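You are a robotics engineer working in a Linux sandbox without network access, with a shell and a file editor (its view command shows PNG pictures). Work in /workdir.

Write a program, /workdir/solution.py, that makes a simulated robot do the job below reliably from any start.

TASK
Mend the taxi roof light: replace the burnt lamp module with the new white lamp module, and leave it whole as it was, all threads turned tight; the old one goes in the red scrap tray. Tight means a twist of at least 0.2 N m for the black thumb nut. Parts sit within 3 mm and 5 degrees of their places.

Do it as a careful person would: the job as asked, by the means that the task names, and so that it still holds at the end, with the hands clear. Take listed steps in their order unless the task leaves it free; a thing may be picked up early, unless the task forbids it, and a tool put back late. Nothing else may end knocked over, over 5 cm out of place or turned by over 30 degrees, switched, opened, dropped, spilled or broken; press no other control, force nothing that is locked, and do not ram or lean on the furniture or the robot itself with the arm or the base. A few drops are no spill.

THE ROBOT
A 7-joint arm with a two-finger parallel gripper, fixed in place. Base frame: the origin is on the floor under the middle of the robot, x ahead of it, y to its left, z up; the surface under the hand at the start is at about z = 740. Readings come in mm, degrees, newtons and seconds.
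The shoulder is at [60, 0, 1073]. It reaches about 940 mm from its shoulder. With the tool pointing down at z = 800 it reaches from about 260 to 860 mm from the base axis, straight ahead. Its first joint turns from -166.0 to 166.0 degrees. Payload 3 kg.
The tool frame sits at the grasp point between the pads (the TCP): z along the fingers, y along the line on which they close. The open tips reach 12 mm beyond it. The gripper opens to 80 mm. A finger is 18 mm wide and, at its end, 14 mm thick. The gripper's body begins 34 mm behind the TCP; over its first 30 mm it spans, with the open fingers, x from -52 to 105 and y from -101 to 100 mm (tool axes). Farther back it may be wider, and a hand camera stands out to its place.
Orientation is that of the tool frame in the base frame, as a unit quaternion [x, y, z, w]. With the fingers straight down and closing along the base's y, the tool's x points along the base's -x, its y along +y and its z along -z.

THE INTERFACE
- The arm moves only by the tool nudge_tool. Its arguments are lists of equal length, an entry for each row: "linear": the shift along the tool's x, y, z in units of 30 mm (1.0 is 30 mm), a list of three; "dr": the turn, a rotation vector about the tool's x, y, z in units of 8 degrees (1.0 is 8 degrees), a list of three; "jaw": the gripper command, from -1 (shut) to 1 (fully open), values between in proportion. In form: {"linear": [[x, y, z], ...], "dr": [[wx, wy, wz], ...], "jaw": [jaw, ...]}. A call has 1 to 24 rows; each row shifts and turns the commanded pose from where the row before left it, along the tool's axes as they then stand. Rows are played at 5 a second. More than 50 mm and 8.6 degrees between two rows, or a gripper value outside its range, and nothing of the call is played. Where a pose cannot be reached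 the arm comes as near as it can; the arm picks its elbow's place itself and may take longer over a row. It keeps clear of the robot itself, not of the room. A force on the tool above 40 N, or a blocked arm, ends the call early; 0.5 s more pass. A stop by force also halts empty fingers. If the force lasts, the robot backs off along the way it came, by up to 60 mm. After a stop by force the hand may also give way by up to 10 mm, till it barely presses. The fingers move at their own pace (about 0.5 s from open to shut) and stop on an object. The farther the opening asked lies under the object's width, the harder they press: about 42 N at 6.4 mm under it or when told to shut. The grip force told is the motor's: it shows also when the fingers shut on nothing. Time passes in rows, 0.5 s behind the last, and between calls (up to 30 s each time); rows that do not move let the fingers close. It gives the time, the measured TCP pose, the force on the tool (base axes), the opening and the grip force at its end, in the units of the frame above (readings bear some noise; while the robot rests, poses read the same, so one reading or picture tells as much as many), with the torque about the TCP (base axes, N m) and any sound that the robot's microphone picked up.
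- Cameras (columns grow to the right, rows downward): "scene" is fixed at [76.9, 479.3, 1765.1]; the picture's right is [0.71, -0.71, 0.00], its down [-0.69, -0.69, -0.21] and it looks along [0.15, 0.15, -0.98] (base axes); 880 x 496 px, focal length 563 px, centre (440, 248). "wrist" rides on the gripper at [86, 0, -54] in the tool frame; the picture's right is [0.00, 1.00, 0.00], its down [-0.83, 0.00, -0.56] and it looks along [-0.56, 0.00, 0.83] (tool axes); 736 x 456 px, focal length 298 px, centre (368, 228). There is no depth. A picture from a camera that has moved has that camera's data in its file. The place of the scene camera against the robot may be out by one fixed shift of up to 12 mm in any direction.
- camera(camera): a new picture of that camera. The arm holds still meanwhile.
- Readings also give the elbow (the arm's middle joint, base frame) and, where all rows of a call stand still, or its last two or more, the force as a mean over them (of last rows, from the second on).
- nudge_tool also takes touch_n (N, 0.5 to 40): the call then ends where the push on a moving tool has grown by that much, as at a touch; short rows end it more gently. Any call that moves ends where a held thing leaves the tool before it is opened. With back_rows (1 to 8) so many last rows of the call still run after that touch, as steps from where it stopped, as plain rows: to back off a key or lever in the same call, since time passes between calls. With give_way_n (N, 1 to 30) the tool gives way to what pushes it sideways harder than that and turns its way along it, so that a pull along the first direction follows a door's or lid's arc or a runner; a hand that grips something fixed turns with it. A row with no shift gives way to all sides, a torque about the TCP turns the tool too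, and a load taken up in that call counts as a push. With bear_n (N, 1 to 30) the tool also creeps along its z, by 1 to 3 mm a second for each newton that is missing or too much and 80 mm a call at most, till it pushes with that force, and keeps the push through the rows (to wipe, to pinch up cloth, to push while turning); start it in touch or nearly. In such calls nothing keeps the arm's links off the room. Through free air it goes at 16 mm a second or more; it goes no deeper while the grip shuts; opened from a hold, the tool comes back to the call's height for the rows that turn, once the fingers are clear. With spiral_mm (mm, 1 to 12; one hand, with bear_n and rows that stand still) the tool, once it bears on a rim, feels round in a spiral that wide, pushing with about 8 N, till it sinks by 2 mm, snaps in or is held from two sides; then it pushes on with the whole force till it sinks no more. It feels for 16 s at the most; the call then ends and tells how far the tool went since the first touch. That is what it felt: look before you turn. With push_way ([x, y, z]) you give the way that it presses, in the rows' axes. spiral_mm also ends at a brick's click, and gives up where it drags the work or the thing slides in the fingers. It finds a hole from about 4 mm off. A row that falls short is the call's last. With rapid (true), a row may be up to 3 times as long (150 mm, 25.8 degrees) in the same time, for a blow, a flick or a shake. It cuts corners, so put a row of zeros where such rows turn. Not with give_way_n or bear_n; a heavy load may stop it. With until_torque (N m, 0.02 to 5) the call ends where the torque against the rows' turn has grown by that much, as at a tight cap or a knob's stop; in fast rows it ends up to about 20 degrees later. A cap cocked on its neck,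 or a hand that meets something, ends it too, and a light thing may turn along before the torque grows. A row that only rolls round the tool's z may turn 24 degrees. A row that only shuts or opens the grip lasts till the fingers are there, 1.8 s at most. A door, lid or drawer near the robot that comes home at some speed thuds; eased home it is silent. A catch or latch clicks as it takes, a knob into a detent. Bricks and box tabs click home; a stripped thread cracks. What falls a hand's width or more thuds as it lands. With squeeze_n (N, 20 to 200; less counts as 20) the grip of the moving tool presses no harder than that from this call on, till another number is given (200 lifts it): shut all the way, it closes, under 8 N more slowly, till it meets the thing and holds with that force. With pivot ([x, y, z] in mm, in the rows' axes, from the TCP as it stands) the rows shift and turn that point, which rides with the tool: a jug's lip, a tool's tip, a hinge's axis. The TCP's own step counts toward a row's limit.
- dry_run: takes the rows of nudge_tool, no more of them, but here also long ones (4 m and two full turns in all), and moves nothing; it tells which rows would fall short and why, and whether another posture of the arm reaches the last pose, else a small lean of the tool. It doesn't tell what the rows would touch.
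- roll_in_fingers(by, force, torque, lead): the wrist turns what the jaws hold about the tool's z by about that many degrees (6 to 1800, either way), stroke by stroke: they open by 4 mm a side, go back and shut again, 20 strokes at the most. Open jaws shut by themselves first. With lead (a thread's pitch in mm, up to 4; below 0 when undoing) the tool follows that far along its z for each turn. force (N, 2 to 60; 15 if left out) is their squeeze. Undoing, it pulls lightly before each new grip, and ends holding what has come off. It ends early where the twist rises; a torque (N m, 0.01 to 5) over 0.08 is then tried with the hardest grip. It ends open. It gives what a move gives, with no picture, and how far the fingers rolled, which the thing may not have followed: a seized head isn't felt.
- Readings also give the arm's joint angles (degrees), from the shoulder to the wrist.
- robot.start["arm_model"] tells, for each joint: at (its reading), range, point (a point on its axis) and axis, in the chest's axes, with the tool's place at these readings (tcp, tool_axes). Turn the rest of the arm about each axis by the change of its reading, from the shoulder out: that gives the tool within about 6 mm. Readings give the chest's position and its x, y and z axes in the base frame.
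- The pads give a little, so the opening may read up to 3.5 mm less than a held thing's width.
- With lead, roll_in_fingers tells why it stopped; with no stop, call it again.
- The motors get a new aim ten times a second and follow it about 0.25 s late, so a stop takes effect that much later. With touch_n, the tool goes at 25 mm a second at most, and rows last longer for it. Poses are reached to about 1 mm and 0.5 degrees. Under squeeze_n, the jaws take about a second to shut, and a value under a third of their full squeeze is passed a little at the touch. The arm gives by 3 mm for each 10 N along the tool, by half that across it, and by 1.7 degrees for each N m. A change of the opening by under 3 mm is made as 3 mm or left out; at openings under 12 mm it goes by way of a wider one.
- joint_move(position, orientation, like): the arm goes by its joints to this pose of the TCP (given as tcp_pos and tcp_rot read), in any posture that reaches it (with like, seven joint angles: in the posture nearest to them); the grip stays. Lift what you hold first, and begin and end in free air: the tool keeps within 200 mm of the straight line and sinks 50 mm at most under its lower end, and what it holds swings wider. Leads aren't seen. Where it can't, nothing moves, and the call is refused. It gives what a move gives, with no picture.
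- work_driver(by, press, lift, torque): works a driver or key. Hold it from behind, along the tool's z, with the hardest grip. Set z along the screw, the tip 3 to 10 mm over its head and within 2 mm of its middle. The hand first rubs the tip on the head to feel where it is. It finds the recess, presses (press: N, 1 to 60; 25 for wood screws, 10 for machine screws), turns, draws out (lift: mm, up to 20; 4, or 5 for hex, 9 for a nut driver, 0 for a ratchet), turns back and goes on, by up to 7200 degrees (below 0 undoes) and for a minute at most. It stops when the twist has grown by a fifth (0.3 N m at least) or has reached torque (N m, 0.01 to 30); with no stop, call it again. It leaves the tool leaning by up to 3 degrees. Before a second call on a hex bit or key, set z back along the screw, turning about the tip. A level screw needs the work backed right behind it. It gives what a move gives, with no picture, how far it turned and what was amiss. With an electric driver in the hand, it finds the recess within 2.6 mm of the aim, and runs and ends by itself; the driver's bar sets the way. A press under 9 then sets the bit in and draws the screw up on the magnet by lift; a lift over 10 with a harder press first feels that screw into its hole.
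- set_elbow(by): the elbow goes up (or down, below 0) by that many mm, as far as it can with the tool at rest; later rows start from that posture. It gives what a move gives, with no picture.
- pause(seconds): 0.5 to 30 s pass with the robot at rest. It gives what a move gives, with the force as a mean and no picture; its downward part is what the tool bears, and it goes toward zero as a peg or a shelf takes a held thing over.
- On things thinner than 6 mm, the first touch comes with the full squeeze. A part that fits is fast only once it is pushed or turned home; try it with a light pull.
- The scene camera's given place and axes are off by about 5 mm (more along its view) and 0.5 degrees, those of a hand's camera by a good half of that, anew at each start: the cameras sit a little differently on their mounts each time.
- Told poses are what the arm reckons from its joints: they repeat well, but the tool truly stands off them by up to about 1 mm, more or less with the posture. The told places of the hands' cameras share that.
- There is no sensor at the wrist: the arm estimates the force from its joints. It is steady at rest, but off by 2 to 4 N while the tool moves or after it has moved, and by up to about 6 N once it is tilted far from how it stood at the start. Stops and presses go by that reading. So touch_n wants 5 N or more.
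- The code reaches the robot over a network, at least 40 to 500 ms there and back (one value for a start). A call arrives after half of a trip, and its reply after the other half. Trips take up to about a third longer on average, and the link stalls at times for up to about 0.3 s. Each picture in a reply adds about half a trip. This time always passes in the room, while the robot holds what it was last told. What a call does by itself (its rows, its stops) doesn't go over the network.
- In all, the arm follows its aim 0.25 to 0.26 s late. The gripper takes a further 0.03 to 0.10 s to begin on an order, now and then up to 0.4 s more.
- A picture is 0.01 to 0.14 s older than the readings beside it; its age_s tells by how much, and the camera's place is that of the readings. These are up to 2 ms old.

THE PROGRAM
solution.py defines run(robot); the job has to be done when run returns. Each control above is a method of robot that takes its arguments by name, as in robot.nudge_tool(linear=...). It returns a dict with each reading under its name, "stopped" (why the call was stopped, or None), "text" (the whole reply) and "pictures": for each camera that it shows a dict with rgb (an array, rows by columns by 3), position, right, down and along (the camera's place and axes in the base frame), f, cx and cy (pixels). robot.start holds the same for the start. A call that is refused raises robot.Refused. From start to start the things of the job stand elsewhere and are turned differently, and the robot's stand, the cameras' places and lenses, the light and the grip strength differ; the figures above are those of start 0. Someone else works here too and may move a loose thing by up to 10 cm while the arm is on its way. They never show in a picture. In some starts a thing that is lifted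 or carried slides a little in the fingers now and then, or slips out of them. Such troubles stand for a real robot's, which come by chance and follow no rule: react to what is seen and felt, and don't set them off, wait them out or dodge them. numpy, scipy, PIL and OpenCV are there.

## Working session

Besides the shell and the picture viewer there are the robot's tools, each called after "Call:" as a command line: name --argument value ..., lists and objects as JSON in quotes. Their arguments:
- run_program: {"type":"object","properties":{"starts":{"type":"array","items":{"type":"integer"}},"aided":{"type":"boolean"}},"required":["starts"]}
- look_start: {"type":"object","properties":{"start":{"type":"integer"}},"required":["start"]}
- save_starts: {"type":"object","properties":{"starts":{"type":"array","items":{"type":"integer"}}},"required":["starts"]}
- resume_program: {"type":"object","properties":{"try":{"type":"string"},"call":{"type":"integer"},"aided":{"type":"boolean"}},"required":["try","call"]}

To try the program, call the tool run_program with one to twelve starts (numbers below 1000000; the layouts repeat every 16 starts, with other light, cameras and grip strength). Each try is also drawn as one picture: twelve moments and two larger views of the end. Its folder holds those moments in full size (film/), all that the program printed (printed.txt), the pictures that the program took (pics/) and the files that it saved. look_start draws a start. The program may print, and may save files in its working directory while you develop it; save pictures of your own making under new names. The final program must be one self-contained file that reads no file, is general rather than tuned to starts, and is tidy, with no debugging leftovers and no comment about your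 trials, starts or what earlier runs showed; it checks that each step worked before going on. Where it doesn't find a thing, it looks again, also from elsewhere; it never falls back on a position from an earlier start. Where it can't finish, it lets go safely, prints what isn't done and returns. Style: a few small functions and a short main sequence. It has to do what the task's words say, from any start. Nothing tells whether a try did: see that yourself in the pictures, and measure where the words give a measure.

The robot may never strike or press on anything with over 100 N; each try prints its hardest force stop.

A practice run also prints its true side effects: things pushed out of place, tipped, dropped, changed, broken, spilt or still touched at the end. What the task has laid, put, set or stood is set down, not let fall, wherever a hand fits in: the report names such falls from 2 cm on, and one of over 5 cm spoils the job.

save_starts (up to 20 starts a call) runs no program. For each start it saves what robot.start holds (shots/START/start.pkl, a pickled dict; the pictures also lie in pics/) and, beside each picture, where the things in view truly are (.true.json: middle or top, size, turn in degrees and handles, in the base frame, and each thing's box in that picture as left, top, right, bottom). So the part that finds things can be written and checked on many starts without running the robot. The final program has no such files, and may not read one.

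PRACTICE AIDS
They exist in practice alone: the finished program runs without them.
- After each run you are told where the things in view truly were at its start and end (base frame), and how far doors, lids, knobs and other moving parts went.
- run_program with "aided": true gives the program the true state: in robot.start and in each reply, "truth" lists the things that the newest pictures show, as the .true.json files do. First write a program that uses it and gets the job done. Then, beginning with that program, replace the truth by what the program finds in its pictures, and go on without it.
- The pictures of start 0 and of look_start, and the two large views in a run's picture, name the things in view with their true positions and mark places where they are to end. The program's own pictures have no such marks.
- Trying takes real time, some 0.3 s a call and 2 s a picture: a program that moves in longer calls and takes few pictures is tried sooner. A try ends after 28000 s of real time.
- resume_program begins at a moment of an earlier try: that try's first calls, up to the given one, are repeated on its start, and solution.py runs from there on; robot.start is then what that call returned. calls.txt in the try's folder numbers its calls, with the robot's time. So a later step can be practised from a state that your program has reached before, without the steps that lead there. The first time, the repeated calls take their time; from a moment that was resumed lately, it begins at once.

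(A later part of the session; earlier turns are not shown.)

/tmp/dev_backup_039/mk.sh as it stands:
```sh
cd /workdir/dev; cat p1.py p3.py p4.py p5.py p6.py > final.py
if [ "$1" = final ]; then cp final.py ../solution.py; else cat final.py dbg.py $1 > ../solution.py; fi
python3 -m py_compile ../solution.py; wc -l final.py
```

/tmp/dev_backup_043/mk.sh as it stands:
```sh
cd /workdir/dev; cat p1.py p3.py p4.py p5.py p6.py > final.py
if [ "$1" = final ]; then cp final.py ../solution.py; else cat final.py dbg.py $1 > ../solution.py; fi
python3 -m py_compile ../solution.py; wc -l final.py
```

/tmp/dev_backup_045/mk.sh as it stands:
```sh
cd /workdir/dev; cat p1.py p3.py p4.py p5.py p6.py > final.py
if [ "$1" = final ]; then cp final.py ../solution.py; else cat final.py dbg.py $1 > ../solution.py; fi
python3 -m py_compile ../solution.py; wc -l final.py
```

Call:
run_program --starts '[424,425,426,427,428,429,430,431,432,433,434,435]'

```text
start 424: the program ran to its end; ended at 1416 s after 664 calls; force stops 0; side effects: none; picture: runs/048_start424/film.png
truly, at the start (base frame, mm): roof light base middle [342.0, 631.0, 756.0], turned -83.0 degrees; yellow taxi hood middle [342.0, 631.0, 789.0], turned -83.0 degrees; white lamp module middle [100.0, 646.0, 747.0], turned -127.0 degrees; black thumb nut middle [327.0, 768.0, 767.0], turned -83.0 degrees; black thumb nut middle [358.0, 494.0, 767.0], turned -83.0 degrees; red scrap tray top [566.0, 496.0, 744.0], turned -36.0 degrees
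truly, at the end (base frame, mm): roof light base middle [342.0, 630.0, 756.0], turned -83.0 degrees; yellow taxi hood middle [342.0, 631.0, 789.0], turned -84.0 degrees; black thumb nut middle [326.0, 768.0, 767.0], turned -178.0 degrees; black thumb nut middle [358.0, 493.0, 767.0], turned -16.0 degrees; burnt lamp module middle [566.0, 499.0, 751.0], turned -126.0 degrees; red scrap tray top [566.0, 496.0, 744.0], turned -36.0 degrees
The light is mended.

start 425: the program ran to its end; ended at 1317 s after 785 calls; force stops 0; side effects: none; picture: runs/048_start425/film.png
truly, at the start (base frame, mm): roof light base middle [400.0, 602.0, 756.0], turned -91.0 degrees; yellow taxi hood middle [400.0, 602.0, 789.0], turned -91.0 degrees; white lamp module middle [263.0, 811.0, 747.0], turned -75.0 degrees; black thumb nut middle [403.0, 740.0, 767.0], turned -91.0 degrees; black thumb nut middle [397.0, 464.0, 767.0], turned -91.0 degrees; red scrap tray top [510.0, 328.0, 744.0], turned -37.0 degrees; red scrap tray middle [510.0, 328.0, 757.0], turned -37.0 degrees
truly, at the end (base frame, mm): roof light base middle [400.0, 601.0, 756.0], turned -91.0 degrees; yellow taxi hood middle [400.0, 601.0, 789.0], turned -91.0 degrees; black thumb nut middle [402.0, 739.0, 767.0], turned -76.0 degrees; black thumb nut middle [398.0, 463.0, 767.0], turned -40.0 degrees; burnt lamp module middle [512.0, 328.0, 751.0], turned -127.0 degrees; red scrap tray top [510.0, 328.0, 744.0], turned -37.0 degrees; red scrap tray middle [510.0, 328.0, 757.0], turned -37.0 degrees
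refit_nut: the thumb nut is no longer where it was
The light is mended.

start 426: the program ran to its end; ended at 1152 s after 668 calls; force stops 0; side effects: none; picture: runs/048_start426/film.png
truly, at the start (base frame, mm): roof light base middle [235.0, 703.0, 756.0], turned -50.0 degrees; yellow taxi hood middle [235.0, 703.0, 789.0], turned -50.0 degrees; white lamp module middle [64.0, 659.0, 747.0], turned -114.0 degrees; black thumb nut middle [147.0, 809.0, 767.0], turned -50.0 degrees; black thumb nut middle [324.0, 597.0, 767.0], turned -50.0 degrees; red scrap tray top [521.0, 602.0, 744.0], turned -76.0 degrees; red scrap tray middle [521.0, 602.0, 757.0], turned -76.0 degrees; red arrow face middle [613.0, 323.0, 758.0], turned 45.0 degrees
truly, at the end (base frame, mm): roof light base middle [235.0, 704.0, 756.0], turned -50.0 degrees; yellow taxi hood middle [235.0, 704.0, 789.0], turned -50.0 degrees; black thumb nut middle [147.0, 810.0, 767.0], turned 147.0 degrees; black thumb nut middle [324.0, 598.0, 767.0], turned 75.0 degrees; burnt lamp module middle [519.0, 601.0, 751.0], turned -166.0 degrees; red scrap tray top [521.0, 602.0, 744.0], turned -76.0 degrees
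The light is mended.

start 427: the program ran to its end; ended at 1131 s after 603 calls; force stops 0; side effects: none; picture: runs/048_start427/film.png
truly, at the start (base frame, mm): roof light base middle [104.0, 574.0, 756.0], turned -50.0 degrees; yellow taxi hood middle [104.0, 574.0, 789.0], turned -50.0 degrees; white lamp module middle [242.0, 559.0, 747.0], turned -18.0 degrees; black thumb nut middle [15.0, 679.0, 767.0], turned -50.0 degrees; black thumb nut middle [194.0, 469.0, 767.0], turned -50.0 degrees; red scrap tray top [405.0, 460.0, 744.0], turned 19.0 degrees; red scrap tray middle [405.0, 460.0, 757.0], turned 19.0 degrees; red arrow face middle [648.0, 217.0, 758.0], turned 45.0 degrees
truly, at the end (base frame, mm): roof light base middle [103.0, 574.0, 756.0], turned -50.0 degrees; yellow taxi hood middle [104.0, 574.0, 789.0], turned -50.0 degrees; black thumb nut middle [15.0, 680.0, 767.0], turned 38.0 degrees; black thumb nut middle [192.0, 469.0, 767.0], turned 41.0 degrees; burnt lamp module middle [404.0, 461.0, 751.0], turned -71.0 degrees; red scrap tray top [405.0, 461.0, 744.0], turned 19.0 degrees; red scrap tray middle [405.0, 461.0, 757.0], turned 19.0 degrees
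The light is mended.

start 428: the program ran to its end; ended at 1199 s after 682 calls; force stops 0; side effects: none; picture: runs/048_start428/film.png
truly, at the start (base frame, mm): roof light base middle [223.0, 670.0, 756.0], turned -18.0 degrees; yellow taxi hood middle [223.0, 670.0, 789.0], turned -18.0 degrees; white lamp module middle [63.0, 840.0, 747.0], turned 148.0 degrees; black thumb nut middle [92.0, 712.0, 767.0], turned -18.0 degrees; black thumb nut middle [354.0, 627.0, 767.0], turned -18.0 degrees; red scrap tray top [410.0, 442.0, 744.0], turned -53.0 degrees; red scrap tray middle [410.0, 442.0, 757.0], turned -53.0 degrees; red arrow face middle [613.0, 323.0, 758.0], turned 45.0 degrees
truly, at the end (base frame, mm): roof light base middle [223.0, 670.0, 756.0], turned -18.0 degrees; yellow taxi hood middle [223.0, 670.0, 789.0], turned -18.0 degrees; black thumb nut middle [92.0, 713.0, 767.0], turned 178.0 degrees; black thumb nut middle [354.0, 627.0, 767.0], turned -38.0 degrees; burnt lamp module middle [411.0, 444.0, 751.0], turned 37.0 degrees; red scrap tray top [410.0, 442.0, 744.0], turned -53.0 degrees; red scrap tray middle [410.0, 442.0, 757.0], turned -53.0 degrees
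The light is mended.

start 429: the program ran to its end; ended at 1267 s after 729 calls; force stops 1, the hardest at 58 N; side effects: none; picture: runs/048_start429/film.png
truly, at the start (base frame, mm): roof light base middle [294.0, 689.0, 756.0], turned -4.0 degrees; yellow taxi hood middle [294.0, 689.0, 789.0], turned -4.0 degrees; white lamp module middle [181.0, 840.0, 747.0], turned -81.0 degrees; black thumb nut middle [156.0, 699.0, 767.0], turned -4.0 degrees; black thumb nut middle [432.0, 679.0, 767.0], turned -4.0 degrees; red scrap tray top [533.0, 576.0, 744.0], turned 162.0 degrees
truly, at the end (base frame, mm): roof light base middle [294.0, 690.0, 756.0], turned -4.0 degrees; yellow taxi hood middle [294.0, 689.0, 789.0], turned -4.0 degrees; black thumb nut middle [157.0, 699.0, 767.0], turned -83.0 degrees; black thumb nut middle [432.0, 680.0, 767.0], turned 158.0 degrees; burnt lamp module middle [535.0, 575.0, 751.0], turned -108.0 degrees; red scrap tray top [534.0, 576.0, 744.0], turned 162.0 degrees
fit_new: the new module did not click in
The light is mended.

start 430: the program ran to its end; ended at 1511 s after 793 calls; force stops 0; side effects: none; picture: runs/048_start430/film.png
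truly, at the start (base frame, mm): roof light base middle [327.0, 724.0, 756.0], turned 2.0 degrees; yellow taxi hood middle [327.0, 724.0, 789.0], turned 2.0 degrees; white lamp module middle [214.0, 851.0, 747.0], turned 64.0 degrees; black thumb nut middle [189.0, 720.0, 767.0], turned 2.0 degrees; black thumb nut middle [465.0, 729.0, 767.0], turned 2.0 degrees; red scrap tray top [505.0, 546.0, 744.0], turned -38.0 degrees
truly, at the end (base frame, mm): roof light base middle [327.0, 724.0, 756.0], turned 2.0 degrees; yellow taxi hood middle [327.0, 724.0, 789.0], turned 1.0 degrees; black thumb nut middle [189.0, 720.0, 767.0], turned -94.0 degrees; black thumb nut middle [465.0, 728.0, 767.0], turned 145.0 degrees; burnt lamp module middle [505.0, 548.0, 751.0], turned -128.0 degrees; red scrap tray top [505.0, 546.0, 744.0], turned -38.0 degrees
remove_hood: the hood slipped out of the fingers
The light is mended.

start 431: the program ran to its end; ended at 1322 s after 656 calls; force stops 1, the hardest at 49 N; side effects: none; picture: runs/048_start431/film.png
truly, at the start (base frame, mm): roof light base middle [682.0, 231.0, 756.0], turned -94.0 degrees; yellow taxi hood middle [682.0, 231.0, 789.0], turned -94.0 degrees; white lamp module middle [768.0, 206.0, 747.0], turned 73.0 degrees; black thumb nut middle [690.0, 369.0, 767.0], turned -94.0 degrees; black thumb nut middle [673.0, 94.0, 767.0], turned -94.0 degrees; red scrap tray top [685.0, -89.0, 744.0], turned -91.0 degrees; red scrap tray middle [685.0, -89.0, 757.0], turned -91.0 degrees
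truly, at the end (base frame, mm): roof light base middle [682.0, 232.0, 756.0], turned -94.0 degrees; yellow taxi hood middle [682.0, 231.0, 789.0], turned -94.0 degrees; black thumb nut middle [691.0, 369.0, 767.0], turned -113.0 degrees; black thumb nut middle [673.0, 94.0, 767.0], turned -42.0 degrees; burnt lamp module middle [686.0, -88.0, 751.0], turned 179.0 degrees; red scrap tray top [685.0, -89.0, 744.0], turned -91.0 degrees; red scrap tray middle [685.0, -89.0, 757.0], turned -91.0 degrees
refit_nut: the thumb nut is no longer where it was
The light is mended.

start 432: the program ran to its end; ended at 1274 s after 665 calls; force stops 0; side effects: none; picture: runs/048_start432/film.png
truly, at the start (base frame, mm): roof light base middle [207.0, 703.0, 756.0], turned -93.0 degrees; yellow taxi hood middle [207.0, 703.0, 789.0], turned -93.0 degrees; white lamp module middle [1.0, 820.0, 747.0], turned -173.0 degrees; black thumb nut middle [214.0, 841.0, 767.0], turned -93.0 degrees; black thumb nut middle [201.0, 565.0, 767.0], turned -93.0 degrees; red scrap tray top [488.0, 562.0, 744.0], turned -37.0 degrees
truly, at the end (base frame, mm): roof light base middle [208.0, 703.0, 756.0], turned -93.0 degrees; yellow taxi hood middle [207.0, 703.0, 789.0], turned -93.0 degrees; black thumb nut middle [214.0, 841.0, 767.0], turned -170.0 degrees; black thumb nut middle [201.0, 565.0, 767.0], turned -10.0 degrees; burnt lamp module middle [489.0, 565.0, 751.0], turned -37.0 degrees; red scrap tray top [488.0, 562.0, 744.0], turned -37.0 degrees
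The light is mended.

start 433: the program ran to its end; ended at 1222 s after 602 calls; force stops 0; side effects: none; picture: runs/048_start433/film.png
truly, at the start (base frame, mm): roof light base middle [290.0, 710.0, 756.0], turned -19.0 degrees; yellow taxi hood middle [290.0, 710.0, 789.0], turned -19.0 degrees; white lamp module middle [70.0, 694.0, 747.0], turned 172.0 degrees; black thumb nut middle [160.0, 756.0, 767.0], turned -19.0 degrees; black thumb nut middle [420.0, 664.0, 767.0], turned -19.0 degrees; red scrap tray top [567.0, 582.0, 744.0], turned -72.0 degrees
truly, at the end (base frame, mm): roof light base middle [290.0, 710.0, 756.0], turned -19.0 degrees; yellow taxi hood middle [289.0, 710.0, 789.0], turned -19.0 degrees; black thumb nut middle [160.0, 756.0, 767.0], turned 34.0 degrees; black thumb nut middle [420.0, 664.0, 767.0], turned 109.0 degrees; burnt lamp module middle [567.0, 581.0, 751.0], turned -72.0 degrees; red scrap tray top [567.0, 582.0, 744.0], turned -72.0 degrees
The light is mended.

start 434: the program ran to its end; ended at 1510 s after 707 calls; force stops 3, the hardest at 49 N; side effects: none; picture: runs/048_start434/film.png
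truly, at the start (base frame, mm): roof light base middle [168.0, 688.0, 756.0], turned 9.0 degrees; yellow taxi hood middle [168.0, 688.0, 789.0], turned 9.0 degrees; white lamp module middle [79.0, 823.0, 747.0], turned 55.0 degrees; black thumb nut middle [31.0, 666.0, 767.0], turned 9.0 degrees; black thumb nut middle [304.0, 710.0, 767.0], turned 9.0 degrees; red scrap tray top [455.0, 541.0, 744.0], turned 170.0 degrees; red arrow face middle [578.0, 288.0, 758.0], turned 45.0 degrees; red scrap tray middle [455.0, 541.0, 757.0], turned 170.0 degrees
truly, at the end (base frame, mm): roof light base middle [168.0, 688.0, 756.0], turned 9.0 degrees; yellow taxi hood middle [167.0, 688.0, 789.0], turned 10.0 degrees; black thumb nut middle [31.0, 666.0, 767.0], turned -46.0 degrees; black thumb nut middle [304.0, 711.0, 767.0], turned 136.0 degrees; burnt lamp module middle [456.0, 540.0, 751.0], turned -100.0 degrees; red scrap tray top [455.0, 541.0, 744.0], turned 170.0 degrees
scrap_burnt: the burnt module could not be lifted
The light is mended.

start 435: the program ran to its end; ended at 1244 s after 678 calls; force stops 0; side effects: none; picture: runs/048_start435/film.png
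truly, at the start (base frame, mm): roof light base middle [295.0, 689.0, 756.0], turned -93.0 degrees; yellow taxi hood middle [295.0, 689.0, 789.0], turned -93.0 degrees; white lamp module middle [124.0, 806.0, 747.0], turned 110.0 degrees; black thumb nut middle [302.0, 827.0, 767.0], turned -93.0 degrees; black thumb nut middle [289.0, 551.0, 767.0], turned -93.0 degrees; red scrap tray top [441.0, 524.0, 744.0], turned -44.0 degrees
truly, at the end (base frame, mm): roof light base middle [295.0, 690.0, 756.0], turned -93.0 degrees; yellow taxi hood middle [295.0, 690.0, 789.0], turned -93.0 degrees; black thumb nut middle [302.0, 828.0, 767.0], turned -76.0 degrees; black thumb nut middle [288.0, 552.0, 767.0], turned -5.0 degrees; burnt lamp module middle [441.0, 523.0, 751.0], turned -44.0 degrees; red scrap tray top [441.0, 525.0, 744.0], turned -44.0 degrees; red scrap tray middle [441.0, 525.0, 757.0], turned -44.0 degrees
The light is mended.
```

```bash
cat /tmp/bash_jobs.1000/dd8f2f14d16a/stdout; cd /workdir/runs; ls 048_start429; head -5 048_start429/calls.txt | cut -c1-300; for s in 429 431 434; do echo == $s; grep -n -i "stop" 048_start$s/calls.txt | cut -c1-260 | head -40; done
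```

```text
212 2
196 old bad 6 new bad 7
(22, 45, 131, 'thumb nut', 286, 0.6, 286, 0.6)
(22, 45, 195, 'thumb nut', 283, 0.7, 283, 0.7)
(22, 45, 255, 'thumb nut', 154, 0.51, 72, 0.59)
(23, 34, 581, 'burnt module', 78, 0.55, 314, 0.66)
(24, 33, 318, 'burnt module', 42, 0.54, 123, 0.66)
(24, 46, 838, 'new module', 23, 0.48, 23, 0.48)
(46, 11, 831, 'thumb nut', 1, 0.8, 243, 0.87)
calls.txt
film
film.png
pics
printed.txt
solution.py
1 0.1 s camera
2 3.2 s joint_move
3 4.8 s nudge_tool
4 4.8 s camera
5 5.0 s camera
== 429
== 431
== 434
```

View /workdir/runs/048_start429/film.png

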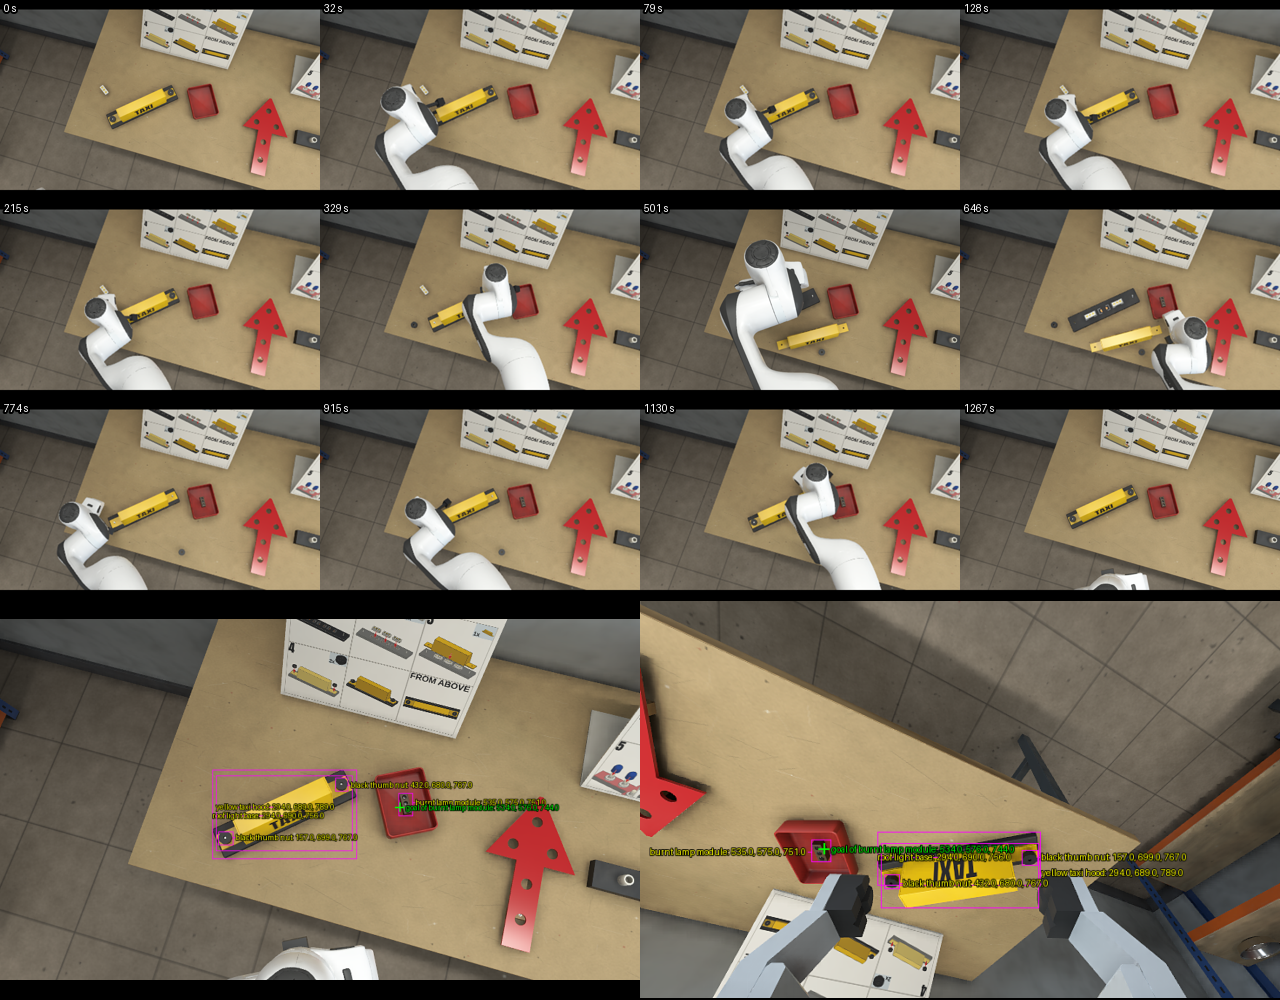

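```bash
cd /workdir/dev; cat vt.py; grep -n "FALLEN\|!!" ../runs/046_start11/log.txt | sed -n 1,60p | cut -c1-160; echo; grep -n "FALLEN\|!!" ../runs/046_start1/log.txt | cut -c1-160; sh mk.sh
```

```text
import sys,pickle,glob,time
np.set_printoptions(precision=2,suppress=True,linewidth=200)
def draw(view,items,size=(480,360),pad=12):
    P=[]
    for part,at in items:
        _,pts,n,e,f,_=match_edges(view,part,{p:(p.shape,a) for p,a in items},2); px=view.project(pts); P.append((px,f&(np.linalg.norm(px-e,axis=1)<1)))
    allp=np.vstack([p[0] for p in P])
    if len(allp)==0: allp=np.array([[0,0],[736,456]])
    lo=allp.min(0)-pad; hi=allp.max(0)+pad; s=min(size[0]/(hi-lo)[0],size[1]/(hi-lo)[1]); o=np.array(size)/2-s*(lo+hi)/2
    im=cv2.warpAffine(view.image[:,:,::-1].clip(0,255).astype(np.uint8),np.array([[s,0,o[0]],[0,s,o[1]]]),size,flags=cv2.INTER_CUBIC)
    for px,ok in P:
        for p,k in zip(px*s+o,ok): cv2.circle(im,(int(p[0]*8),int(p[1]*8)),8,(0,255,0) if k else (255,0,255),-1,cv2.LINE_AA,3)
    return im
def sheet(ims,cols,f='/workdir/dev/m.png'):
    ims=list(ims)
    while len(ims)%cols: ims.append(ims[0]*0)
    cv2.imwrite(f,np.vstack([np.hstack(ims[k:k+cols]) for k in range(0,len(ims),cols)]))
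def six(T): return np.r_[T[:3,3],Rotation.from_matrix(T[:3,:3]).as_euler('ZYX',degrees=True)]
def data(s):
    D=pickle.load(open(glob.glob(f'/workdir/runs/01[12]_start{s}/D.pkl')[0],'rb'))
    return D,{t['name']:t for d in D for t in d['truth'] if 'centre' in t}
import json
from PIL import Image
class FakeRobot:
    start={'tcp_pos':[0,0,1000],'tcp_rot':[0,1,0,0],'gripper_width':80}
class Run:
    def __init__(s,n,st):
        s.dir=f'/workdir/runs/{n:03d}_start{st}'; s.V,s.F=pickle.load(open(s.dir+'/views.pkl','rb'))
        s.files=sorted((f for f in glob.glob(s.dir+'/pics/*.png') if not f.split('/')[-1].startswith('000')),key=lambda f:int(f.split('/')[-1].split('_')[0]))
        s.b=Bench(FakeRobot)
    def picture(s,k):
        f=s.files[s.V[k]['pic']-1]; j=json.load(open(f[:-3]+'json')); j['rgb']=np.array(Image.open(f).convert('RGB')); return j
    def view(s,k,mount=None):
        d=s.V[k]; b=s.b; sc={}; nuts=list(b.nuts)
        for n,at in d['screens']:
            if n in (-1,1): sc[n]=FINGERS[n],at
            else:
                p=nuts.pop(0) if n=='thumb nut' else next(p for p in (b.base,b.hood,b.new,b.old,b.tray) if p.name==n); sc[p]=p.shape,at; p.put(at)
        v=View(s.picture(k),np.eye(4),sc); v.camera=d['cam'] if mount is None else v.told@mount; v.k=k; v.tool=d['tool']; v.truth=d['truth']; return v
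    def part(s,name): return next(p for p in (s.b.base,s.b.hood,s.b.new,s.b.old,s.b.tray,*s.b.nuts) if p.name==name)
import os
def mount_of(R):
    f=R.dir+'/M.npy'
    if not os.path.exists(f):
        ks=R.F[1][3]+R.F[2][3]; b=R.b; views=[R.view(k,np.eye(4)) for k in ks]; at=views[0].screens[b.base][1]; b.base.put(at)
        for p in b.light[1:]: p.put(b.seat(p),b.base)
        fit(b.base,at,views,LYING,(24,16,10,6,4,3,2,2),b.light[1:],(3,3,4,.4,.4,.4)); np.save(f,relative(views[0].told,views[0].camera))
    return np.load(f)
51: 116  266.8   FALLEN thumb nut [330. 586. 749.] tilt 0 truth (array([-1., -1., -1.]), 0)
68: 159  352.8   FALLEN thumb nut [295. 624. 749.] tilt 1 truth (array([-1., -1., -1.]), 0)
85: 200  438.0   FALLEN thumb nut [291. 627. 749.] tilt 0 truth (array([-1., -0., -1.]), 0)
102: 241  522.3   FALLEN thumb nut [270. 620. 749.] tilt 1 truth (array([-1., -1., -1.]), 0)
119: 281  597.5   FALLEN thumb nut [292. 328. 748.] tilt 1 truth (array([-0., -0., -0.]), 0)
132: 299  625.2   !! park Trouble('the arm was stopped on its way') w 27.0
145: 326  672.6    FALLEN thumb nut [292. 332. 749.] tilt 1 truth (array([-1., -1., -1.]), 0)
177: 369  756.8    FALLEN thumb nut [405. 345. 749.] tilt 0 truth (array([-1., -1., -1.]), 0)
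180: 386  799.7   FALLEN thumb nut [405. 345. 749.] tilt 0 truth (array([-1., -1., -1.]), 0)
197: 423  867.3   FALLEN thumb nut [444. 327. 753.] tilt 90 truth (array([-1., -0., -0.]), 90)
214: 462  937.5   FALLEN thumb nut [455. 301. 748.] tilt 180 truth (array([-1., -0., -0.]), 180)
262: 479  982.1    FALLEN thumb nut [455. 301. 748.] tilt 180 truth (array([-1., -0., -0.]), 180)
284: 517 1061.4    FALLEN thumb nut [442. 297. 749.] tilt 1 truth (array([-1., -1., -1.]), 0)
287: 533 1104.5   FALLEN new module [243. 559. 748.] tilt 1 truth (array([-1., -0., -1.]), 0)
304: 573 1179.8   FALLEN new module [261. 617. 749.] tilt 90 truth (array([-1., -0.,  0.]), 90)
365: 615 1266.5   FALLEN new module [290. 623. 748.] tilt 179 truth (array([-1., -0., -1.]), 180)
369: 632 1315.2    FALLEN new module [290. 623. 748.] tilt 179 truth (array([-1., -0., -1.]), 180)
435: 676 1397.6    FALLEN new module [301. 602. 750.] tilt 91 truth (array([-1.,  0., -1.]), 90)
457: 718 1479.6    FALLEN new module [300. 600. 748.] tilt 0 truth (array([-1., -0., -1.]), 0)
460: 735 1522.0   FALLEN thumb nut [442. 297. 749.] tilt 0 truth (array([-1., -1., -1.]), 0)
477: 773 1591.9   FALLEN thumb nut [430. 311. 754.] tilt 91 truth (array([-0., -1., -1.]), 90)
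494: 814 1676.0   FALLEN thumb nut [413. 296. 749.] tilt 180 truth (array([-1., -0., -1.]), 180)
498: 831 1720.3    FALLEN thumb nut [413. 296. 749.] tilt 180 truth (array([-1., -0., -1.]), 180)
520: 874 1799.4    FALLEN thumb nut [402. 304. 748.] tilt 0 truth (array([-1., -0., -0.]), 0)

46: 111  283.4   FALLEN thumb nut [ 14. 752. 749.] tilt 0 truth (array([-0., -1., -1.]), 0)
63: 151  363.3   FALLEN thumb nut [233. 553. 753.] tilt 90 truth (array([ 0., -0., -0.]), 90)
76: 166  399.9   !! park Trouble('the thumb nut slipped out of the fingers') w 0.0
81: 184  439.5    FALLEN thumb nut [232. 554. 753.] tilt 90 truth (array([-0., -0., -0.]), 90)
103: 226  520.5    FALLEN thumb nut [240. 538. 748.] tilt 0 truth (array([-1.,  0., -0.]), 0)
106: 243  567.3   FALLEN thumb nut [240. 538. 748.] tilt 1 truth (array([-1.,  0., -0.]), 0)
123: 278  642.1   FALLEN thumb nut [256. 532. 753.] tilt 90 truth (array([-0.,  0., -0.]), 90)
140: 317  724.0   FALLEN thumb nut [277. 518. 748.] tilt 180 truth (array([-0., -0., -0.]), 180)
144: 334  771.5    FALLEN thumb nut [278. 518. 748.] tilt 180 truth (array([-1., -0., -0.]), 180)
166: 378  859.9    FALLEN thumb nut [313. 517. 748.] tilt 180 truth (array([ 0., -0., -0.]), 180)
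187: 419  940.9    !! find_fallen Trouble('the fallen thumb nut is nowhere to be seen') w 79.9
188: 419  940.9    FALLEN thumb nut [279. 679. 765.] tilt 72 truth (array([141., -15.,   2.]), 0)
192: 438  988.8    !! find_fallen Trouble('the fallen thumb nut is nowhere to be seen') w 79.9
193: 438  988.8    FALLEN thumb nut [298. 673. 765.] tilt 44 truth (array([122.,  -9.,   2.]), 0)
198: 457 1037.7    FALLEN thumb nut [327. 511. 748.] tilt 0 truth (array([-1., -0., -0.]), 0)
225: 500 1119.3    FALLEN thumb nut [300. 480. 748.] tilt 1 truth (array([ 0.,  0., -0.]), 0)
228: 517 1165.2   FALLEN new module [ 70. 694. 748.] tilt 1 truth (array([ 0.,  0., -1.]), 0)
245: 558 1252.4   FALLEN new module [102. 655. 749.] tilt 89 truth (array([-0., -0., -0.]), 90)
252: 581 1306.9    FALLEN new module [164. 641. 749.] tilt 90 truth (array([ 0., -0., -0.]), 90)
274: 625 1392.1    FALLEN new module [154. 629. 747.] tilt 0 truth (array([ 0.,  0., -0.]), 0)
277: 642 1438.3   FALLEN thumb nut [299. 480. 748.] tilt 1 truth (array([ 1.,  0., -0.]), 0)
294: 679 1516.5   FALLEN thumb nut [310. 497. 753.] tilt 90 truth (array([ 0., -0., -0.]), 90)
311: 714 1598.2   FALLEN thumb nut [291. 495. 748.] tilt 180 truth (array([-0., -0., -0.]), 180)
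315: 731 1644.3    FALLEN thumb nut [291. 495. 748.] tilt 179 truth (array([-0., -0., -0.]), 180)
336: 775 1738.5    !! find_fallen Trouble('the fallen thumb nut is nowhere to be seen') w 79.9
337: 775 1738.5    FALLEN thumb nut [278. 685. 763.] tilt 9 truth (array([142., -21.,   4.]), 0)
341: 794 1786.4    !! find_fallen Trouble('the fallen thumb nut is nowhere to be seen') w 79.9
342: 794 1786.4    FALLEN thumb nut [402. 636. 758.] tilt 69 truth (array([18., 28.,  9.]), 0)
347: 813 1836.5    FALLEN thumb nut [276. 480. 748.] tilt 0 truth (array([ 1., -1., -0.]), 0)
374: 856 1921.6    FALLEN thumb nut [298. 466. 748.] tilt 1 truth (array([1., 0., 0.]), 0)
1578 final.py
```

Call:
run_program --starts '[429,431,434]' --aided true

```text
start 429: the program ran to its end; ended at 1340 s after 713 calls; force stops 0; side effects: none; picture: runs/049_start429/film.png
truly, at the start (base frame, mm): roof light base middle [294.0, 689.0, 756.0], turned -4.0 degrees; yellow taxi hood middle [294.0, 689.0, 789.0], turned -4.0 degrees; white lamp module middle [181.0, 840.0, 747.0], turned -81.0 degrees; black thumb nut middle [156.0, 699.0, 767.0], turned -4.0 degrees; black thumb nut middle [432.0, 679.0, 767.0], turned -4.0 degrees; red scrap tray top [533.0, 576.0, 744.0], turned 162.0 degrees
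truly, at the end (base frame, mm): roof light base middle [294.0, 688.0, 756.0], turned -4.0 degrees; yellow taxi hood middle [295.0, 688.0, 789.0], turned -4.0 degrees; black thumb nut middle [156.0, 699.0, 767.0], turned 120.0 degrees; black thumb nut middle [432.0, 678.0, 767.0], turned -130.0 degrees; burnt lamp module middle [534.0, 575.0, 751.0], turned -108.0 degrees; red scrap tray top [534.0, 577.0, 744.0], turned 162.0 degrees
refit_nut: the thumb nut slipped out of the fingers
The light is mended.

start 431: the program ran to its end; ended at 1325 s after 659 calls; force stops 0; side effects: none; picture: runs/049_start431/film.png
truly, at the start (base frame, mm): roof light base middle [682.0, 231.0, 756.0], turned -94.0 degrees; yellow taxi hood middle [682.0, 231.0, 789.0], turned -94.0 degrees; white lamp module middle [768.0, 206.0, 747.0], turned 73.0 degrees; black thumb nut middle [690.0, 369.0, 767.0], turned -94.0 degrees; black thumb nut middle [673.0, 94.0, 767.0], turned -94.0 degrees; red scrap tray top [685.0, -89.0, 744.0], turned -91.0 degrees; red scrap tray middle [685.0, -89.0, 757.0], turned -91.0 degrees
truly, at the end (base frame, mm): roof light base middle [682.0, 232.0, 756.0], turned -94.0 degrees; yellow taxi hood middle [681.0, 232.0, 789.0], turned -94.0 degrees; black thumb nut middle [691.0, 369.0, 767.0], turned 174.0 degrees; black thumb nut middle [673.0, 94.0, 767.0], turned 31.0 degrees; burnt lamp module middle [684.0, -89.0, 751.0], turned 179.0 degrees; red scrap tray top [685.0, -89.0, 744.0], turned -91.0 degrees; red scrap tray middle [685.0, -89.0, 757.0], turned -91.0 degrees
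The light is mended.

start 434: the program ran to its end; ended at 1421 s after 682 calls; force stops 0; side effects: none; picture: runs/049_start434/film.png
truly, at the start (base frame, mm): roof light base middle [168.0, 688.0, 756.0], turned 9.0 degrees; yellow taxi hood middle [168.0, 688.0, 789.0], turned 9.0 degrees; white lamp module middle [79.0, 823.0, 747.0], turned 55.0 degrees; black thumb nut middle [31.0, 666.0, 767.0], turned 9.0 degrees; black thumb nut middle [304.0, 710.0, 767.0], turned 9.0 degrees; red scrap tray top [455.0, 541.0, 744.0], turned 170.0 degrees; red arrow face middle [578.0, 288.0, 758.0], turned 45.0 degrees; red scrap tray middle [455.0, 541.0, 757.0], turned 170.0 degrees
truly, at the end (base frame, mm): roof light base middle [168.0, 689.0, 756.0], turned 9.0 degrees; yellow taxi hood middle [168.0, 689.0, 789.0], turned 9.0 degrees; black thumb nut middle [32.0, 667.0, 767.0], turned 170.0 degrees; black thumb nut middle [305.0, 712.0, 767.0], turned 135.0 degrees; burnt lamp module middle [456.0, 541.0, 751.0], turned -100.0 degrees; red scrap tray top [455.0, 541.0, 744.0], turned 170.0 degrees
The light is mended.
```

```bash
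cd /workdir/runs; ls 048_start429/pics | grep png | tr '\n' ' ' | cut -c1-1500; echo; python3 - <<'E'
for s in (429,431,434):
    L=[l.split() for l in open(f'/workdir/runs/048_start{s}/calls.txt')]
    cam=[(int(l[0]),l[1]) for l in L if l[3]=='camera']
    print(s,' '.join(f'{i+1}:{c}' for i,(c,t) in enumerate(cam)))
    print([l for l in L if len(l)>4][:10])
E
grep -n "press_home\|fit_new\|scrap_burnt\|lift \|lower" 049_start429/log.txt 049_start434/log.txt | cut -c1-170 | grep -i "module\|press\|= lift"
```

```text
000_scene.png 000_wrist.png 001_scene.png 004_wrist.png 005_scene.png 007_wrist.png 008_scene.png 010_wrist.png 011_scene.png 013_wrist.png 017_wrist.png 020_wrist.png 022_wrist.png 026_wrist.png 028_wrist.png 031_wrist.png 034_wrist.png 039_wrist.png 057_wrist.png 059_wrist.png 063_wrist.png 064_scene.png 067_wrist.png 070_wrist.png 074_wrist.png 139_wrist.png 150_wrist.png 151_scene.png 154_wrist.png 156_wrist.png 160_wrist.png 214_wrist.png 225_wrist.png 226_scene.png 229_wrist.png 231_wrist.png 235_wrist.png 244_wrist.png 254_wrist.png 257_wrist.png 260_wrist.png 261_scene.png 264_wrist.png 266_wrist.png 269_wrist.png 272_wrist.png 274_wrist.png 278_wrist.png 290_wrist.png 301_wrist.png 302_scene.png 305_wrist.png 307_wrist.png 309_wrist.png 311_wrist.png 314_wrist.png 316_wrist.png 320_wrist.png 332_wrist.png 342_wrist.png 345_wrist.png 348_wrist.png 351_wrist.png 363_wrist.png 375_wrist.png 385_wrist.png 386_scene.png 389_wrist.png 391_wrist.png 394_wrist.png 398_wrist.png 400_wrist.png 403_wrist.png 406_wrist.png 419_wrist.png 430_wrist.png 432_wrist.png 435_wrist.png 437_wrist.png 441_wrist.png 454_wrist.png 464_wrist.png 466_wrist.png 469_wrist.png 473_wrist.png 485_wrist.png 495_wrist.png 497_wrist.png 501_wrist.png 617_wrist.png 619_wrist.png 621_wrist.png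 623_wrist.png 626_wrist.png 629_wrist.png 642_wrist.png 652_wrist.png 654_wrist.png 658_wrist.png 753_wrist.png 755_wrist.png 757_wrist.png 760_wrist.png 764_wrist.png 776_wrist.png 778_wrist.png 782_wrist.png 78

429 1:1 2:4 3:5 4:7 5:8 6:10 7:11 8:13 9:16 10:18 11:20 12:23 13:25 14:27 15:30 16:34 17:49 18:51 19:54 20:55 21:58 22:60 23:64 24:112 25:122 26:123 27:126 28:128 29:132 30:178 31:188 32:189 33:192 34:194 35:198 36:206 37:216 38:219 39:222 40:223 41:226 42:228 43:231 44:234 45:236 46:240 47:251 48:262 49:263 50:266 51:268 52:270 53:272 54:275 55:277 56:281 57:292 58:302 59:305 60:308 61:311 62:322 63:333 64:343 65:344 66:347 67:349 68:352 69:356 70:358 71:361 72:364 73:376 74:387 75:389 76:392 77:394 78:398 79:410 80:420 81:422 82:425 83:429 84:440 85:450 86:452 87:456 88:568 89:570 90:572 91:574 92:577 93:580 94:592 95:602 96:604 97:608 98:700 99:702 100:704 101:707 102:711 103:722 104:724 105:728 106:729
[]
431 1:1 2:3 3:4 4:6 5:7 6:10 7:11 8:13 9:16 10:18 11:20 12:24 13:26 14:28 15:30 16:33 17:34 18:37 19:39 20:43 21:90 22:100 23:101 24:104 25:106 26:110 27:154 28:164 29:165 30:168 31:170 32:174 33:183 34:193 35:195 36:198 37:199 38:202 39:204 40:207 41:211 42:213 43:217 44:228 45:238 46:239 47:242 48:244 49:247 50:249 51:252 52:263 53:273 54:275 55:278 56:281 57:292 58:303 59:305 60:307 61:309 62:313 63:324 64:334 65:337 66:340 67:344 68:349 69:352 70:355 71:358 72:359 73:363 74:367 75:379 76:386 77:416 78:418 79:422 80:538 81:540 82:542 83:544 84:547 85:550 86:561 87:571 88:574 89:578 90:646 91:648 92:650 93:652 94:655 95:656
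[]
434 1:1 2:3 3:4 4:6 5:7 6:9 7:10 8:12 9:15 10:17 11:19 12:22 13:24 14:26 15:28 16:31 17:32 18:35 19:37 20:41 21:89 22:99 23:100 24:103 25:105 26:109 27:154 28:164 29:165 30:168 31:171 32:175 33:187 34:197 35:199 36:202 37:203 38:206 39:208 40:211 41:214 42:216 43:220 44:236 45:238 46:240 47:244 48:246 49:248 50:251 51:254 52:255 53:258 54:260 55:263 56:265 57:267 58:269 59:273 60:284 61:296 62:309 63:319 64:320 65:323 66:325 67:328 68:329 69:333 70:344 71:354 72:356 73:359 74:362 75:373 76:384 77:386 78:388 79:391 80:395 81:406 82:416 83:418 84:421 85:424 86:435 87:445 88:447 89:451 90:554 91:556 92:558 93:560 94:563 95:567 96:578 97:585 98:595 99:597 100:601 101:680 102:682 103:684 104:686 105:690 106:701 107:703 108:706 109:707
[]
049_start429/log.txt:39: 106  224.2    = lift  [155.8, 683.0, 801.4] F [-0.4, -1.2, -0.9] w 27.0 36.1 cpu0
049_start429/log.txt:66: 171  409.2    = lift  [430.1, 662.8, 800.8] F [-0.6, 0.0, 0.3] w 27.3 36.2 cpu0
049_start429/log.txt:87: 203  462.8    = lift  [293.0, 671.6, 829.6] F [0.9, -0.1, -0.3] w 46.1 35.6 cpu0
049_start429/log.txt:119: 248  525.5   lift burnt module
049_start429/log.txt:121: 249  527.0    = lift  [294.2, 673.2, 794.5] F [-2.7, -0.1, -1.2] w 17.1 35.9 cpu0
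049_start429/log.txt:127: 252  532.2   lower burnt module [ 534.39  574.65  744.   -108.04    0.      0.  ]
049_start429/log.txt:150: 284  568.3    lift new module
049_start429/log.txt:151: 285  569.9     = lift  [181.9, 836.4, 783.4] F [-1.0, -1.8, 0.5] w 17.1 36.0 cpu0
049_start429/log.txt:158: 288  574.3    lower new module [ 15.   750.   740.    99.46   0.     0.  ]
049_start429/log.txt:170: 308  598.8    lift new module
049_start429/log.txt:171: 309  600.4     = lift  [14.6, 749.5, 780.2] F [-1.0, 0.4, 2.0] w 17.1 35.6 cpu0
049_start429/log.txt:178: 312  606.1    lower new module [293.9  672.58 754.3   -4.15   0.     0.  ] 5.00
049_start429/log.txt:180: 317  612.4   press_home new module
049_start429/log.txt:182: 318  615.9    = press_home  [293.5, 672.8, 769.8] F [-1.7, -1.1, 6.5] w 17.1 36.0 cpu0
049_start429/log.txt:195: 342  641.8     = lift  [344.9, 509.8, 816.6] F [-1.1, -0.5, -1.9] w 45.8 36.2 cpu0
049_start429/log.txt:215: 372  681.2     = lift  [74.6, 720.8, 782.3] F [0.3, 0.0, -0.8] w 27.0 35.8 cpu0
049_start429/log.txt:278: 408  774.8     = lift  [75.0, 720.4, 783.2] F [0.8, 0.0, -0.3] w 26.1 34.5 cpu0
049_start429/log.txt:348: 454  869.3     = lift  [75.4, 719.7, 782.0] F [-0.7, 0.1, -1.7] w 27.0 36.1 cpu0
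049_start429/log.txt:403: 585 1102.6     = lift  [344.4, 435.2, 781.9] F [-0.5, 1.0, -0.5] w 27.0 36.6 cpu0
049_start434/log.txt:32:  83  230.5    = lift  [30.4, 665.6, 801.1] F [-2.1, -0.4, -2.3] w 26.8 38.4 cpu0
049_start434/log.txt:64: 153  443.0    = lift  [304.2, 710.4, 801.5] F [-1.0, 0.6, -3.4] w 26.5 37.7 cpu0
049_start434/log.txt:85: 184  494.6    = lift  [168.1, 688.0, 830.0] F [-0.7, 0.6, -4.1] w 45.8 38.2 cpu0
049_start434/log.txt:117: 230  576.4   lift burnt module
049_start434/log.txt:119: 231  578.4    = lift  [168.5, 687.6, 794.7] F [-2.2, 1.6, -2.5] w 17.2 38.1 cpu0
049_start434/log.txt:125: 235  587.4   lower burnt module [456.32 540.18 744.   -99.77   0.     0.  ]
049_start434/log.txt:142: 266  636.8    lift new module
049_start434/log.txt:143: 267  638.7     = lift  [76.9, 821.4, 783.3] F [-0.7, -0.1, -3.2] w 17.0 38.2 cpu0
049_start434/log.txt:150: 272  652.4    lower new module [ 210.    420.    740.   -124.86    0.      0.  ]
049_start434/log.txt:163: 297  691.9    lift new module
049_start434/log.txt:164: 298  693.8     = lift  [209.1, 419.1, 781.2] F [-1.3, -0.7, -1.0] w 17.2 38.3 cpu0
049_start434/log.txt:171: 302  702.3    lower new module [168.33 687.43 754.75   9.1    0.     0.  ] 5.00
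049_start434/log.txt:173: 307  710.5   press_home new module
049_start434/log.txt:175: 308  714.5    = press_home  [168.7, 687.8, 771.8] F [-0.4, -0.8, 2.5] w 17.2 38.6 cpu0
049_start434/log.txt:188: 332  750.0     = lift  [211.2, 555.7, 816.6] F [-0.5, 1.1, -2.5] w 45.8 38.1 cpu0
049_start434/log.txt:209: 361  798.1     = lift  [-44.2, 690.0, 781.6] F [-0.8, 0.8, -1.6] w 27.0 37.8 cpu0
049_start434/log.txt:294: 566 1153.5     = lift  [374.0, 661.9, 782.0] F [0.0, 0.0, -1.7] w 27.2 38.0 cpu0
```

```bash
cd /workdir; cat > solution.py <<'E'
def run(robot):
    print({k:v for k,v in robot.start.items() if k not in('pictures','arm_model','text','truth','chest axes','chest position','elbow')})
    o=robot.camera(camera='wrist'); print([(t['name'],t.get('centre'),t.get('yaw'),t.get('tilt')) for t in o.get('truth',[])])
E
sed -n 320,334p runs/048_start429/calls.txt; echo; sed -n 218,238p runs/048_start434/calls.txt; echo; sed -n 340,417p runs/048_start431/calls.txt | tr '\n' ';'
```

```text
320 619.2 s nudge_tool
321 624.0 s nudge_tool
322 624.0 s camera
323 625.5 s nudge_tool
324 626.3 s nudge_tool
325 627.1 s nudge_tool
326 627.9 s nudge_tool
327 629.8 s nudge_tool
328 633.1 s nudge_tool
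329 634.7 s nudge_tool
330 638.6 s nudge_tool
331 644.0 s nudge_tool
332 645.6 s nudge_tool
333 645.6 s camera
334 646.9 s nudge_tool

218 566.2 s nudge_tool
219 567.7 s nudge_tool
220 568.1 s camera
221 570.8 s nudge_tool
222 572.4 s nudge_tool
223 573.5 s nudge_tool
224 574.9 s nudge_tool
225 576.1 s nudge_tool
226 577.4 s nudge_tool
227 578.7 s nudge_tool
228 580.7 s nudge_tool
229 582.0 s nudge_tool
230 583.3 s nudge_tool
231 584.6 s nudge_tool
232 586.3 s nudge_tool
233 587.6 s nudge_tool
234 589.1 s nudge_tool
235 594.4 s nudge_tool
236 594.8 s camera
237 598.8 s nudge_tool
238 599.2 s camera

340 715.9 s camera;341 717.3 s nudge_tool;342 718.5 s nudge_tool;343 719.5 s nudge_tool;344 719.8 s camera;345 721.1 s nudge_tool;346 722.9 s nudge_tool;347 724.2 s nudge_tool;348 725.7 s nudge_tool;349 726.0 s camera;350 728.6 s nudge_tool;351 729.6 s nudge_tool;352 729.9 s camera;353 732.8 s nudge_tool;354 734.0 s nudge_tool;355 734.3 s camera;356 737.0 s nudge_tool;357 739.1 s nudge_tool;358 739.4 s camera;359 739.9 s camera;360 742.7 s joint_move;361 745.8 s nudge_tool;362 747.2 s nudge_tool;363 747.5 s camera;364 748.9 s nudge_tool;365 750.7 s nudge_tool;366 751.9 s nudge_tool;367 752.2 s camera;368 754.8 s nudge_tool;369 755.8 s nudge_tool;370 756.8 s nudge_tool;371 758.0 s nudge_tool;372 759.0 s nudge_tool;373 760.0 s nudge_tool;374 761.2 s nudge_tool;375 763.0 s nudge_tool;376 765.0 s nudge_tool;377 767.9 s nudge_tool;378 769.1 s nudge_tool;379 769.5 s camera;380 771.9 s nudge_tool;381 772.9 s nudge_tool;382 774.0 s nudge_tool;383 774.9 s nudge_tool;384 777.2 s nudge_tool;385 778.6 s nudge_tool;386 779.0 s camera;387 781.3 s nudge_tool;388 782.4 s nudge_tool;389 783.4 s nudge_tool;390 784.4 s nudge_tool;391 786.7 s nudge_tool;392 787.9 s nudge_tool;393 788.8 s nudge_tool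;394 789.9 s nudge_tool;395 790.9 s nudge_tool;396 793.4 s nudge_tool;397 794.6 s nudge_tool;398 795.6 s nudge_tool;399 796.6 s nudge_tool;400 797.6 s nudge_tool;401 800.3 s nudge_tool;402 801.5 s nudge_tool;403 802.5 s nudge_tool;404 803.5 s nudge_tool;405 804.5 s nudge_tool;406 806.9 s nudge_tool;407 808.1 s nudge_tool;408 809.1 s nudge_tool;409 810.1 s nudge_tool;410 811.1 s nudge_tool;411 813.9 s nudge_tool;412 815.6 s nudge_tool;413 817.4 s nudge_tool;414 818.8 s nudge_tool;415 819.8 s nudge_tool;416 820.1 s camera;417 823.4 s nudge_tool;
```

Call:
resume_program --try "048_start429" --call 328 --aided true

```text
start 429: the program ran to its end; ended at 633 s after 1 calls; force stops 0; side effects: taxi module is still touched; picture: runs/050_start429/film.png
truly, at the start (base frame, mm): roof light base middle [294.0, 689.0, 756.0], turned -4.0 degrees; yellow taxi hood middle [294.0, 689.0, 789.0], turned -4.0 degrees; white lamp module middle [181.0, 840.0, 747.0], turned -81.0 degrees; black thumb nut middle [156.0, 699.0, 767.0], turned -4.0 degrees; black thumb nut middle [432.0, 679.0, 767.0], turned -4.0 degrees; red scrap tray top [533.0, 576.0, 744.0], turned 162.0 degrees
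truly, at the end (base frame, mm): roof light base middle [293.0, 673.0, 756.0], turned -4.0 degrees; yellow taxi hood middle [316.0, 516.0, 775.0], turned -15.0 degrees; white lamp module middle [230.0, 678.0, 762.0], turned -4.0 degrees; white lamp module middle [293.0, 673.0, 763.0], turned -4.0 degrees; white lamp module middle [357.0, 668.0, 762.0], turned -4.0 degrees; black thumb nut middle [73.0, 720.0, 748.0], turned -95.0 degrees; burnt lamp module middle [535.0, 575.0, 751.0], turned -108.0 degrees; red scrap tray top [534.0, 576.0, 744.0], turned 162.0 degrees; red scrap tray middle [534.0, 576.0, 757.0], turned 162.0 degrees; roof light leaflet middle [638.0, 867.0, 873.0], turned -45.0 degrees
{'stopped': None, 'clock': 633.1, 'tcp_pos': [294.0, 673.3, 771.4], 'tcp_rot': [0.999, -0.038, -0.004, 0.0], 'ft_force': [-4.2, -8.2, 22.5], 'wrist_torque': [-0.21, -0.08, 0.09], 'gripper_width': 17.1, 'grip_force': 36.0, 'joint angles': [50.3, 56.8, 26.0, 82.6, -29.2, 47.6, -89.8], "joints allow a turn about the tool's z of": [240.0, -130.0]}
[('roof light base', [293.0, 673.0, 756.0], -4.0, 0), ('yellow taxi hood', [316.0, 516.0, 775.0], -15.0, 0), ('white lamp module', [230.0, 678.0, 762.0], -4.0, 0), ('white lamp module', [293.0, 673.0, 763.0], -4.0, 0), ('white lamp module', [357.0, 668.0, 762.0], -4.0, 0), ('black thumb nut', [73.0, 720.0, 748.0], -95.0, 0), ('black thumb nut', [344.0, 434.0, 748.0], 102.0, 0), ('red scrap tray', None, 162.0, None), ('red scrap tray', [534.0, 576.0, 757.0], 162.0, 0), ('roof light leaflet', [638.0, 867.0, 873.0], -45.0, 0)]
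```

```bash
cd /workdir; cat > solution.py <<'E'
def run(robot):
    print(robot.start['text'][:700].replace('\n',' | '))
    print({k:v for k,v in robot.start.items() if k not in('pictures','arm_model','text','truth','chest axes','chest position','elbow')})
E
sed -n 170,184p runs/049_start429/log.txt | cut -c1-220; sed -n 108,120p runs/049_start434/log.txt | cut -c1-220
```

```text
 308  598.8    lift new module
 309  600.4     = lift  [14.6, 749.5, 780.2] F [-1.0, 0.4, 2.0] w 17.1 35.6 cpu0
 309  600.4   insert new module
 312  606.1    confirm light's base
 312  606.1     fit light's base 0.90 d [ 0.29 -0.1   0.3   0.03  0.    0.  ] v [312] truth-est [-0.9  0.4  8.7] 0.1 tilt 0
 312  606.1    check_hold new module 
 312  606.1      fit new module 0.97 d [ 0.52 -0.13  0.3  -0.09 -0.46  0.  ] v [312] truth-est [-0.4 -0.5 -0.7] -0.5 tilt 0
 312  606.1     = check_hold True [293.1, 673.6, 800.4] F [-0.7, 0.0, -0.8] w 17.1 36.2 cpu0
 312  606.1    lower new module [293.9  672.58 754.3   -4.15   0.     0.  ] 5.00
 317  612.4     = lower 1.40 [294.0, 672.6, 771.0] F [-1.7, 1.2, 6.3] w 17.1 36.7 cpu0
 317  612.4   press_home new module
 318  615.9      * nudge_tool {'stopped': "stopped in row 14: the force on the tool changed by as much as was asked; the commanded pose now lies on the row's line, as far along as the tool got", 'heard': 'snap'} [293.5, 
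 318  615.9    = press_home  [293.5, 672.8, 769.8] F [-1.7, -1.1, 6.5] w 17.1 36.0 cpu0
 318  615.9   release new module [293.9  672.58 754.3   -4.15   0.     0.  ] light's base
 320  618.4  refit_hood
 213  550.6     fit scrap tray 0.49 d [ 3.87 -4.53  0.    0.56  0.    0.  ] v [213] truth-est [-6.8  1.7 -0.5] -0.2 tilt 0
 213  550.6     fit scrap tray 0.76 d [-2.6  -4.44  0.    0.58  0.    0.  ] v [213] truth-est [-1.3  0.8 -0.5] -0.2 tilt 0
 213  550.6     fit scrap tray 0.52 d [ -7.24 -14.63   0.    -0.56   0.     0.  ] v [213] truth-est [ 0.   0.8 -0.5] 0.9 tilt 0
 213  550.6   measure light's base
 219  561.1     fit light's base 0.98 d [ 0.09 -0.2   0.   -0.02  0.    0.  ] v [216, 219] truth-est [-0.3  0.7  9. ] -0.1 tilt 0
 223  566.3   confirm light's base
 223  566.3    fit light's base 0.97 d [0.17 0.16 0.62 0.   0.   0.  ] v [223] truth-est [-0.4  0.5  8.4] -0.1 tilt 0
 229  575.1   shut burnt module 17.50
 230  576.4    = shut  [168.6, 688.0, 770.1] F [-1.0, 0.7, -1.3] w 17.2 38.1 cpu0
 230  576.4   lift burnt module
 231  578.4      * nudge_tool {'heard': 'pop'} [168.5, 687.6, 794.7] F [-2.2, 1.6, -2.5] w 17.2
 231  578.4    = lift  [168.5, 687.6, 794.7] F [-2.2, 1.6, -2.5] w 17.2 38.1 cpu0
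 235  587.4   confirm scrap tray
```

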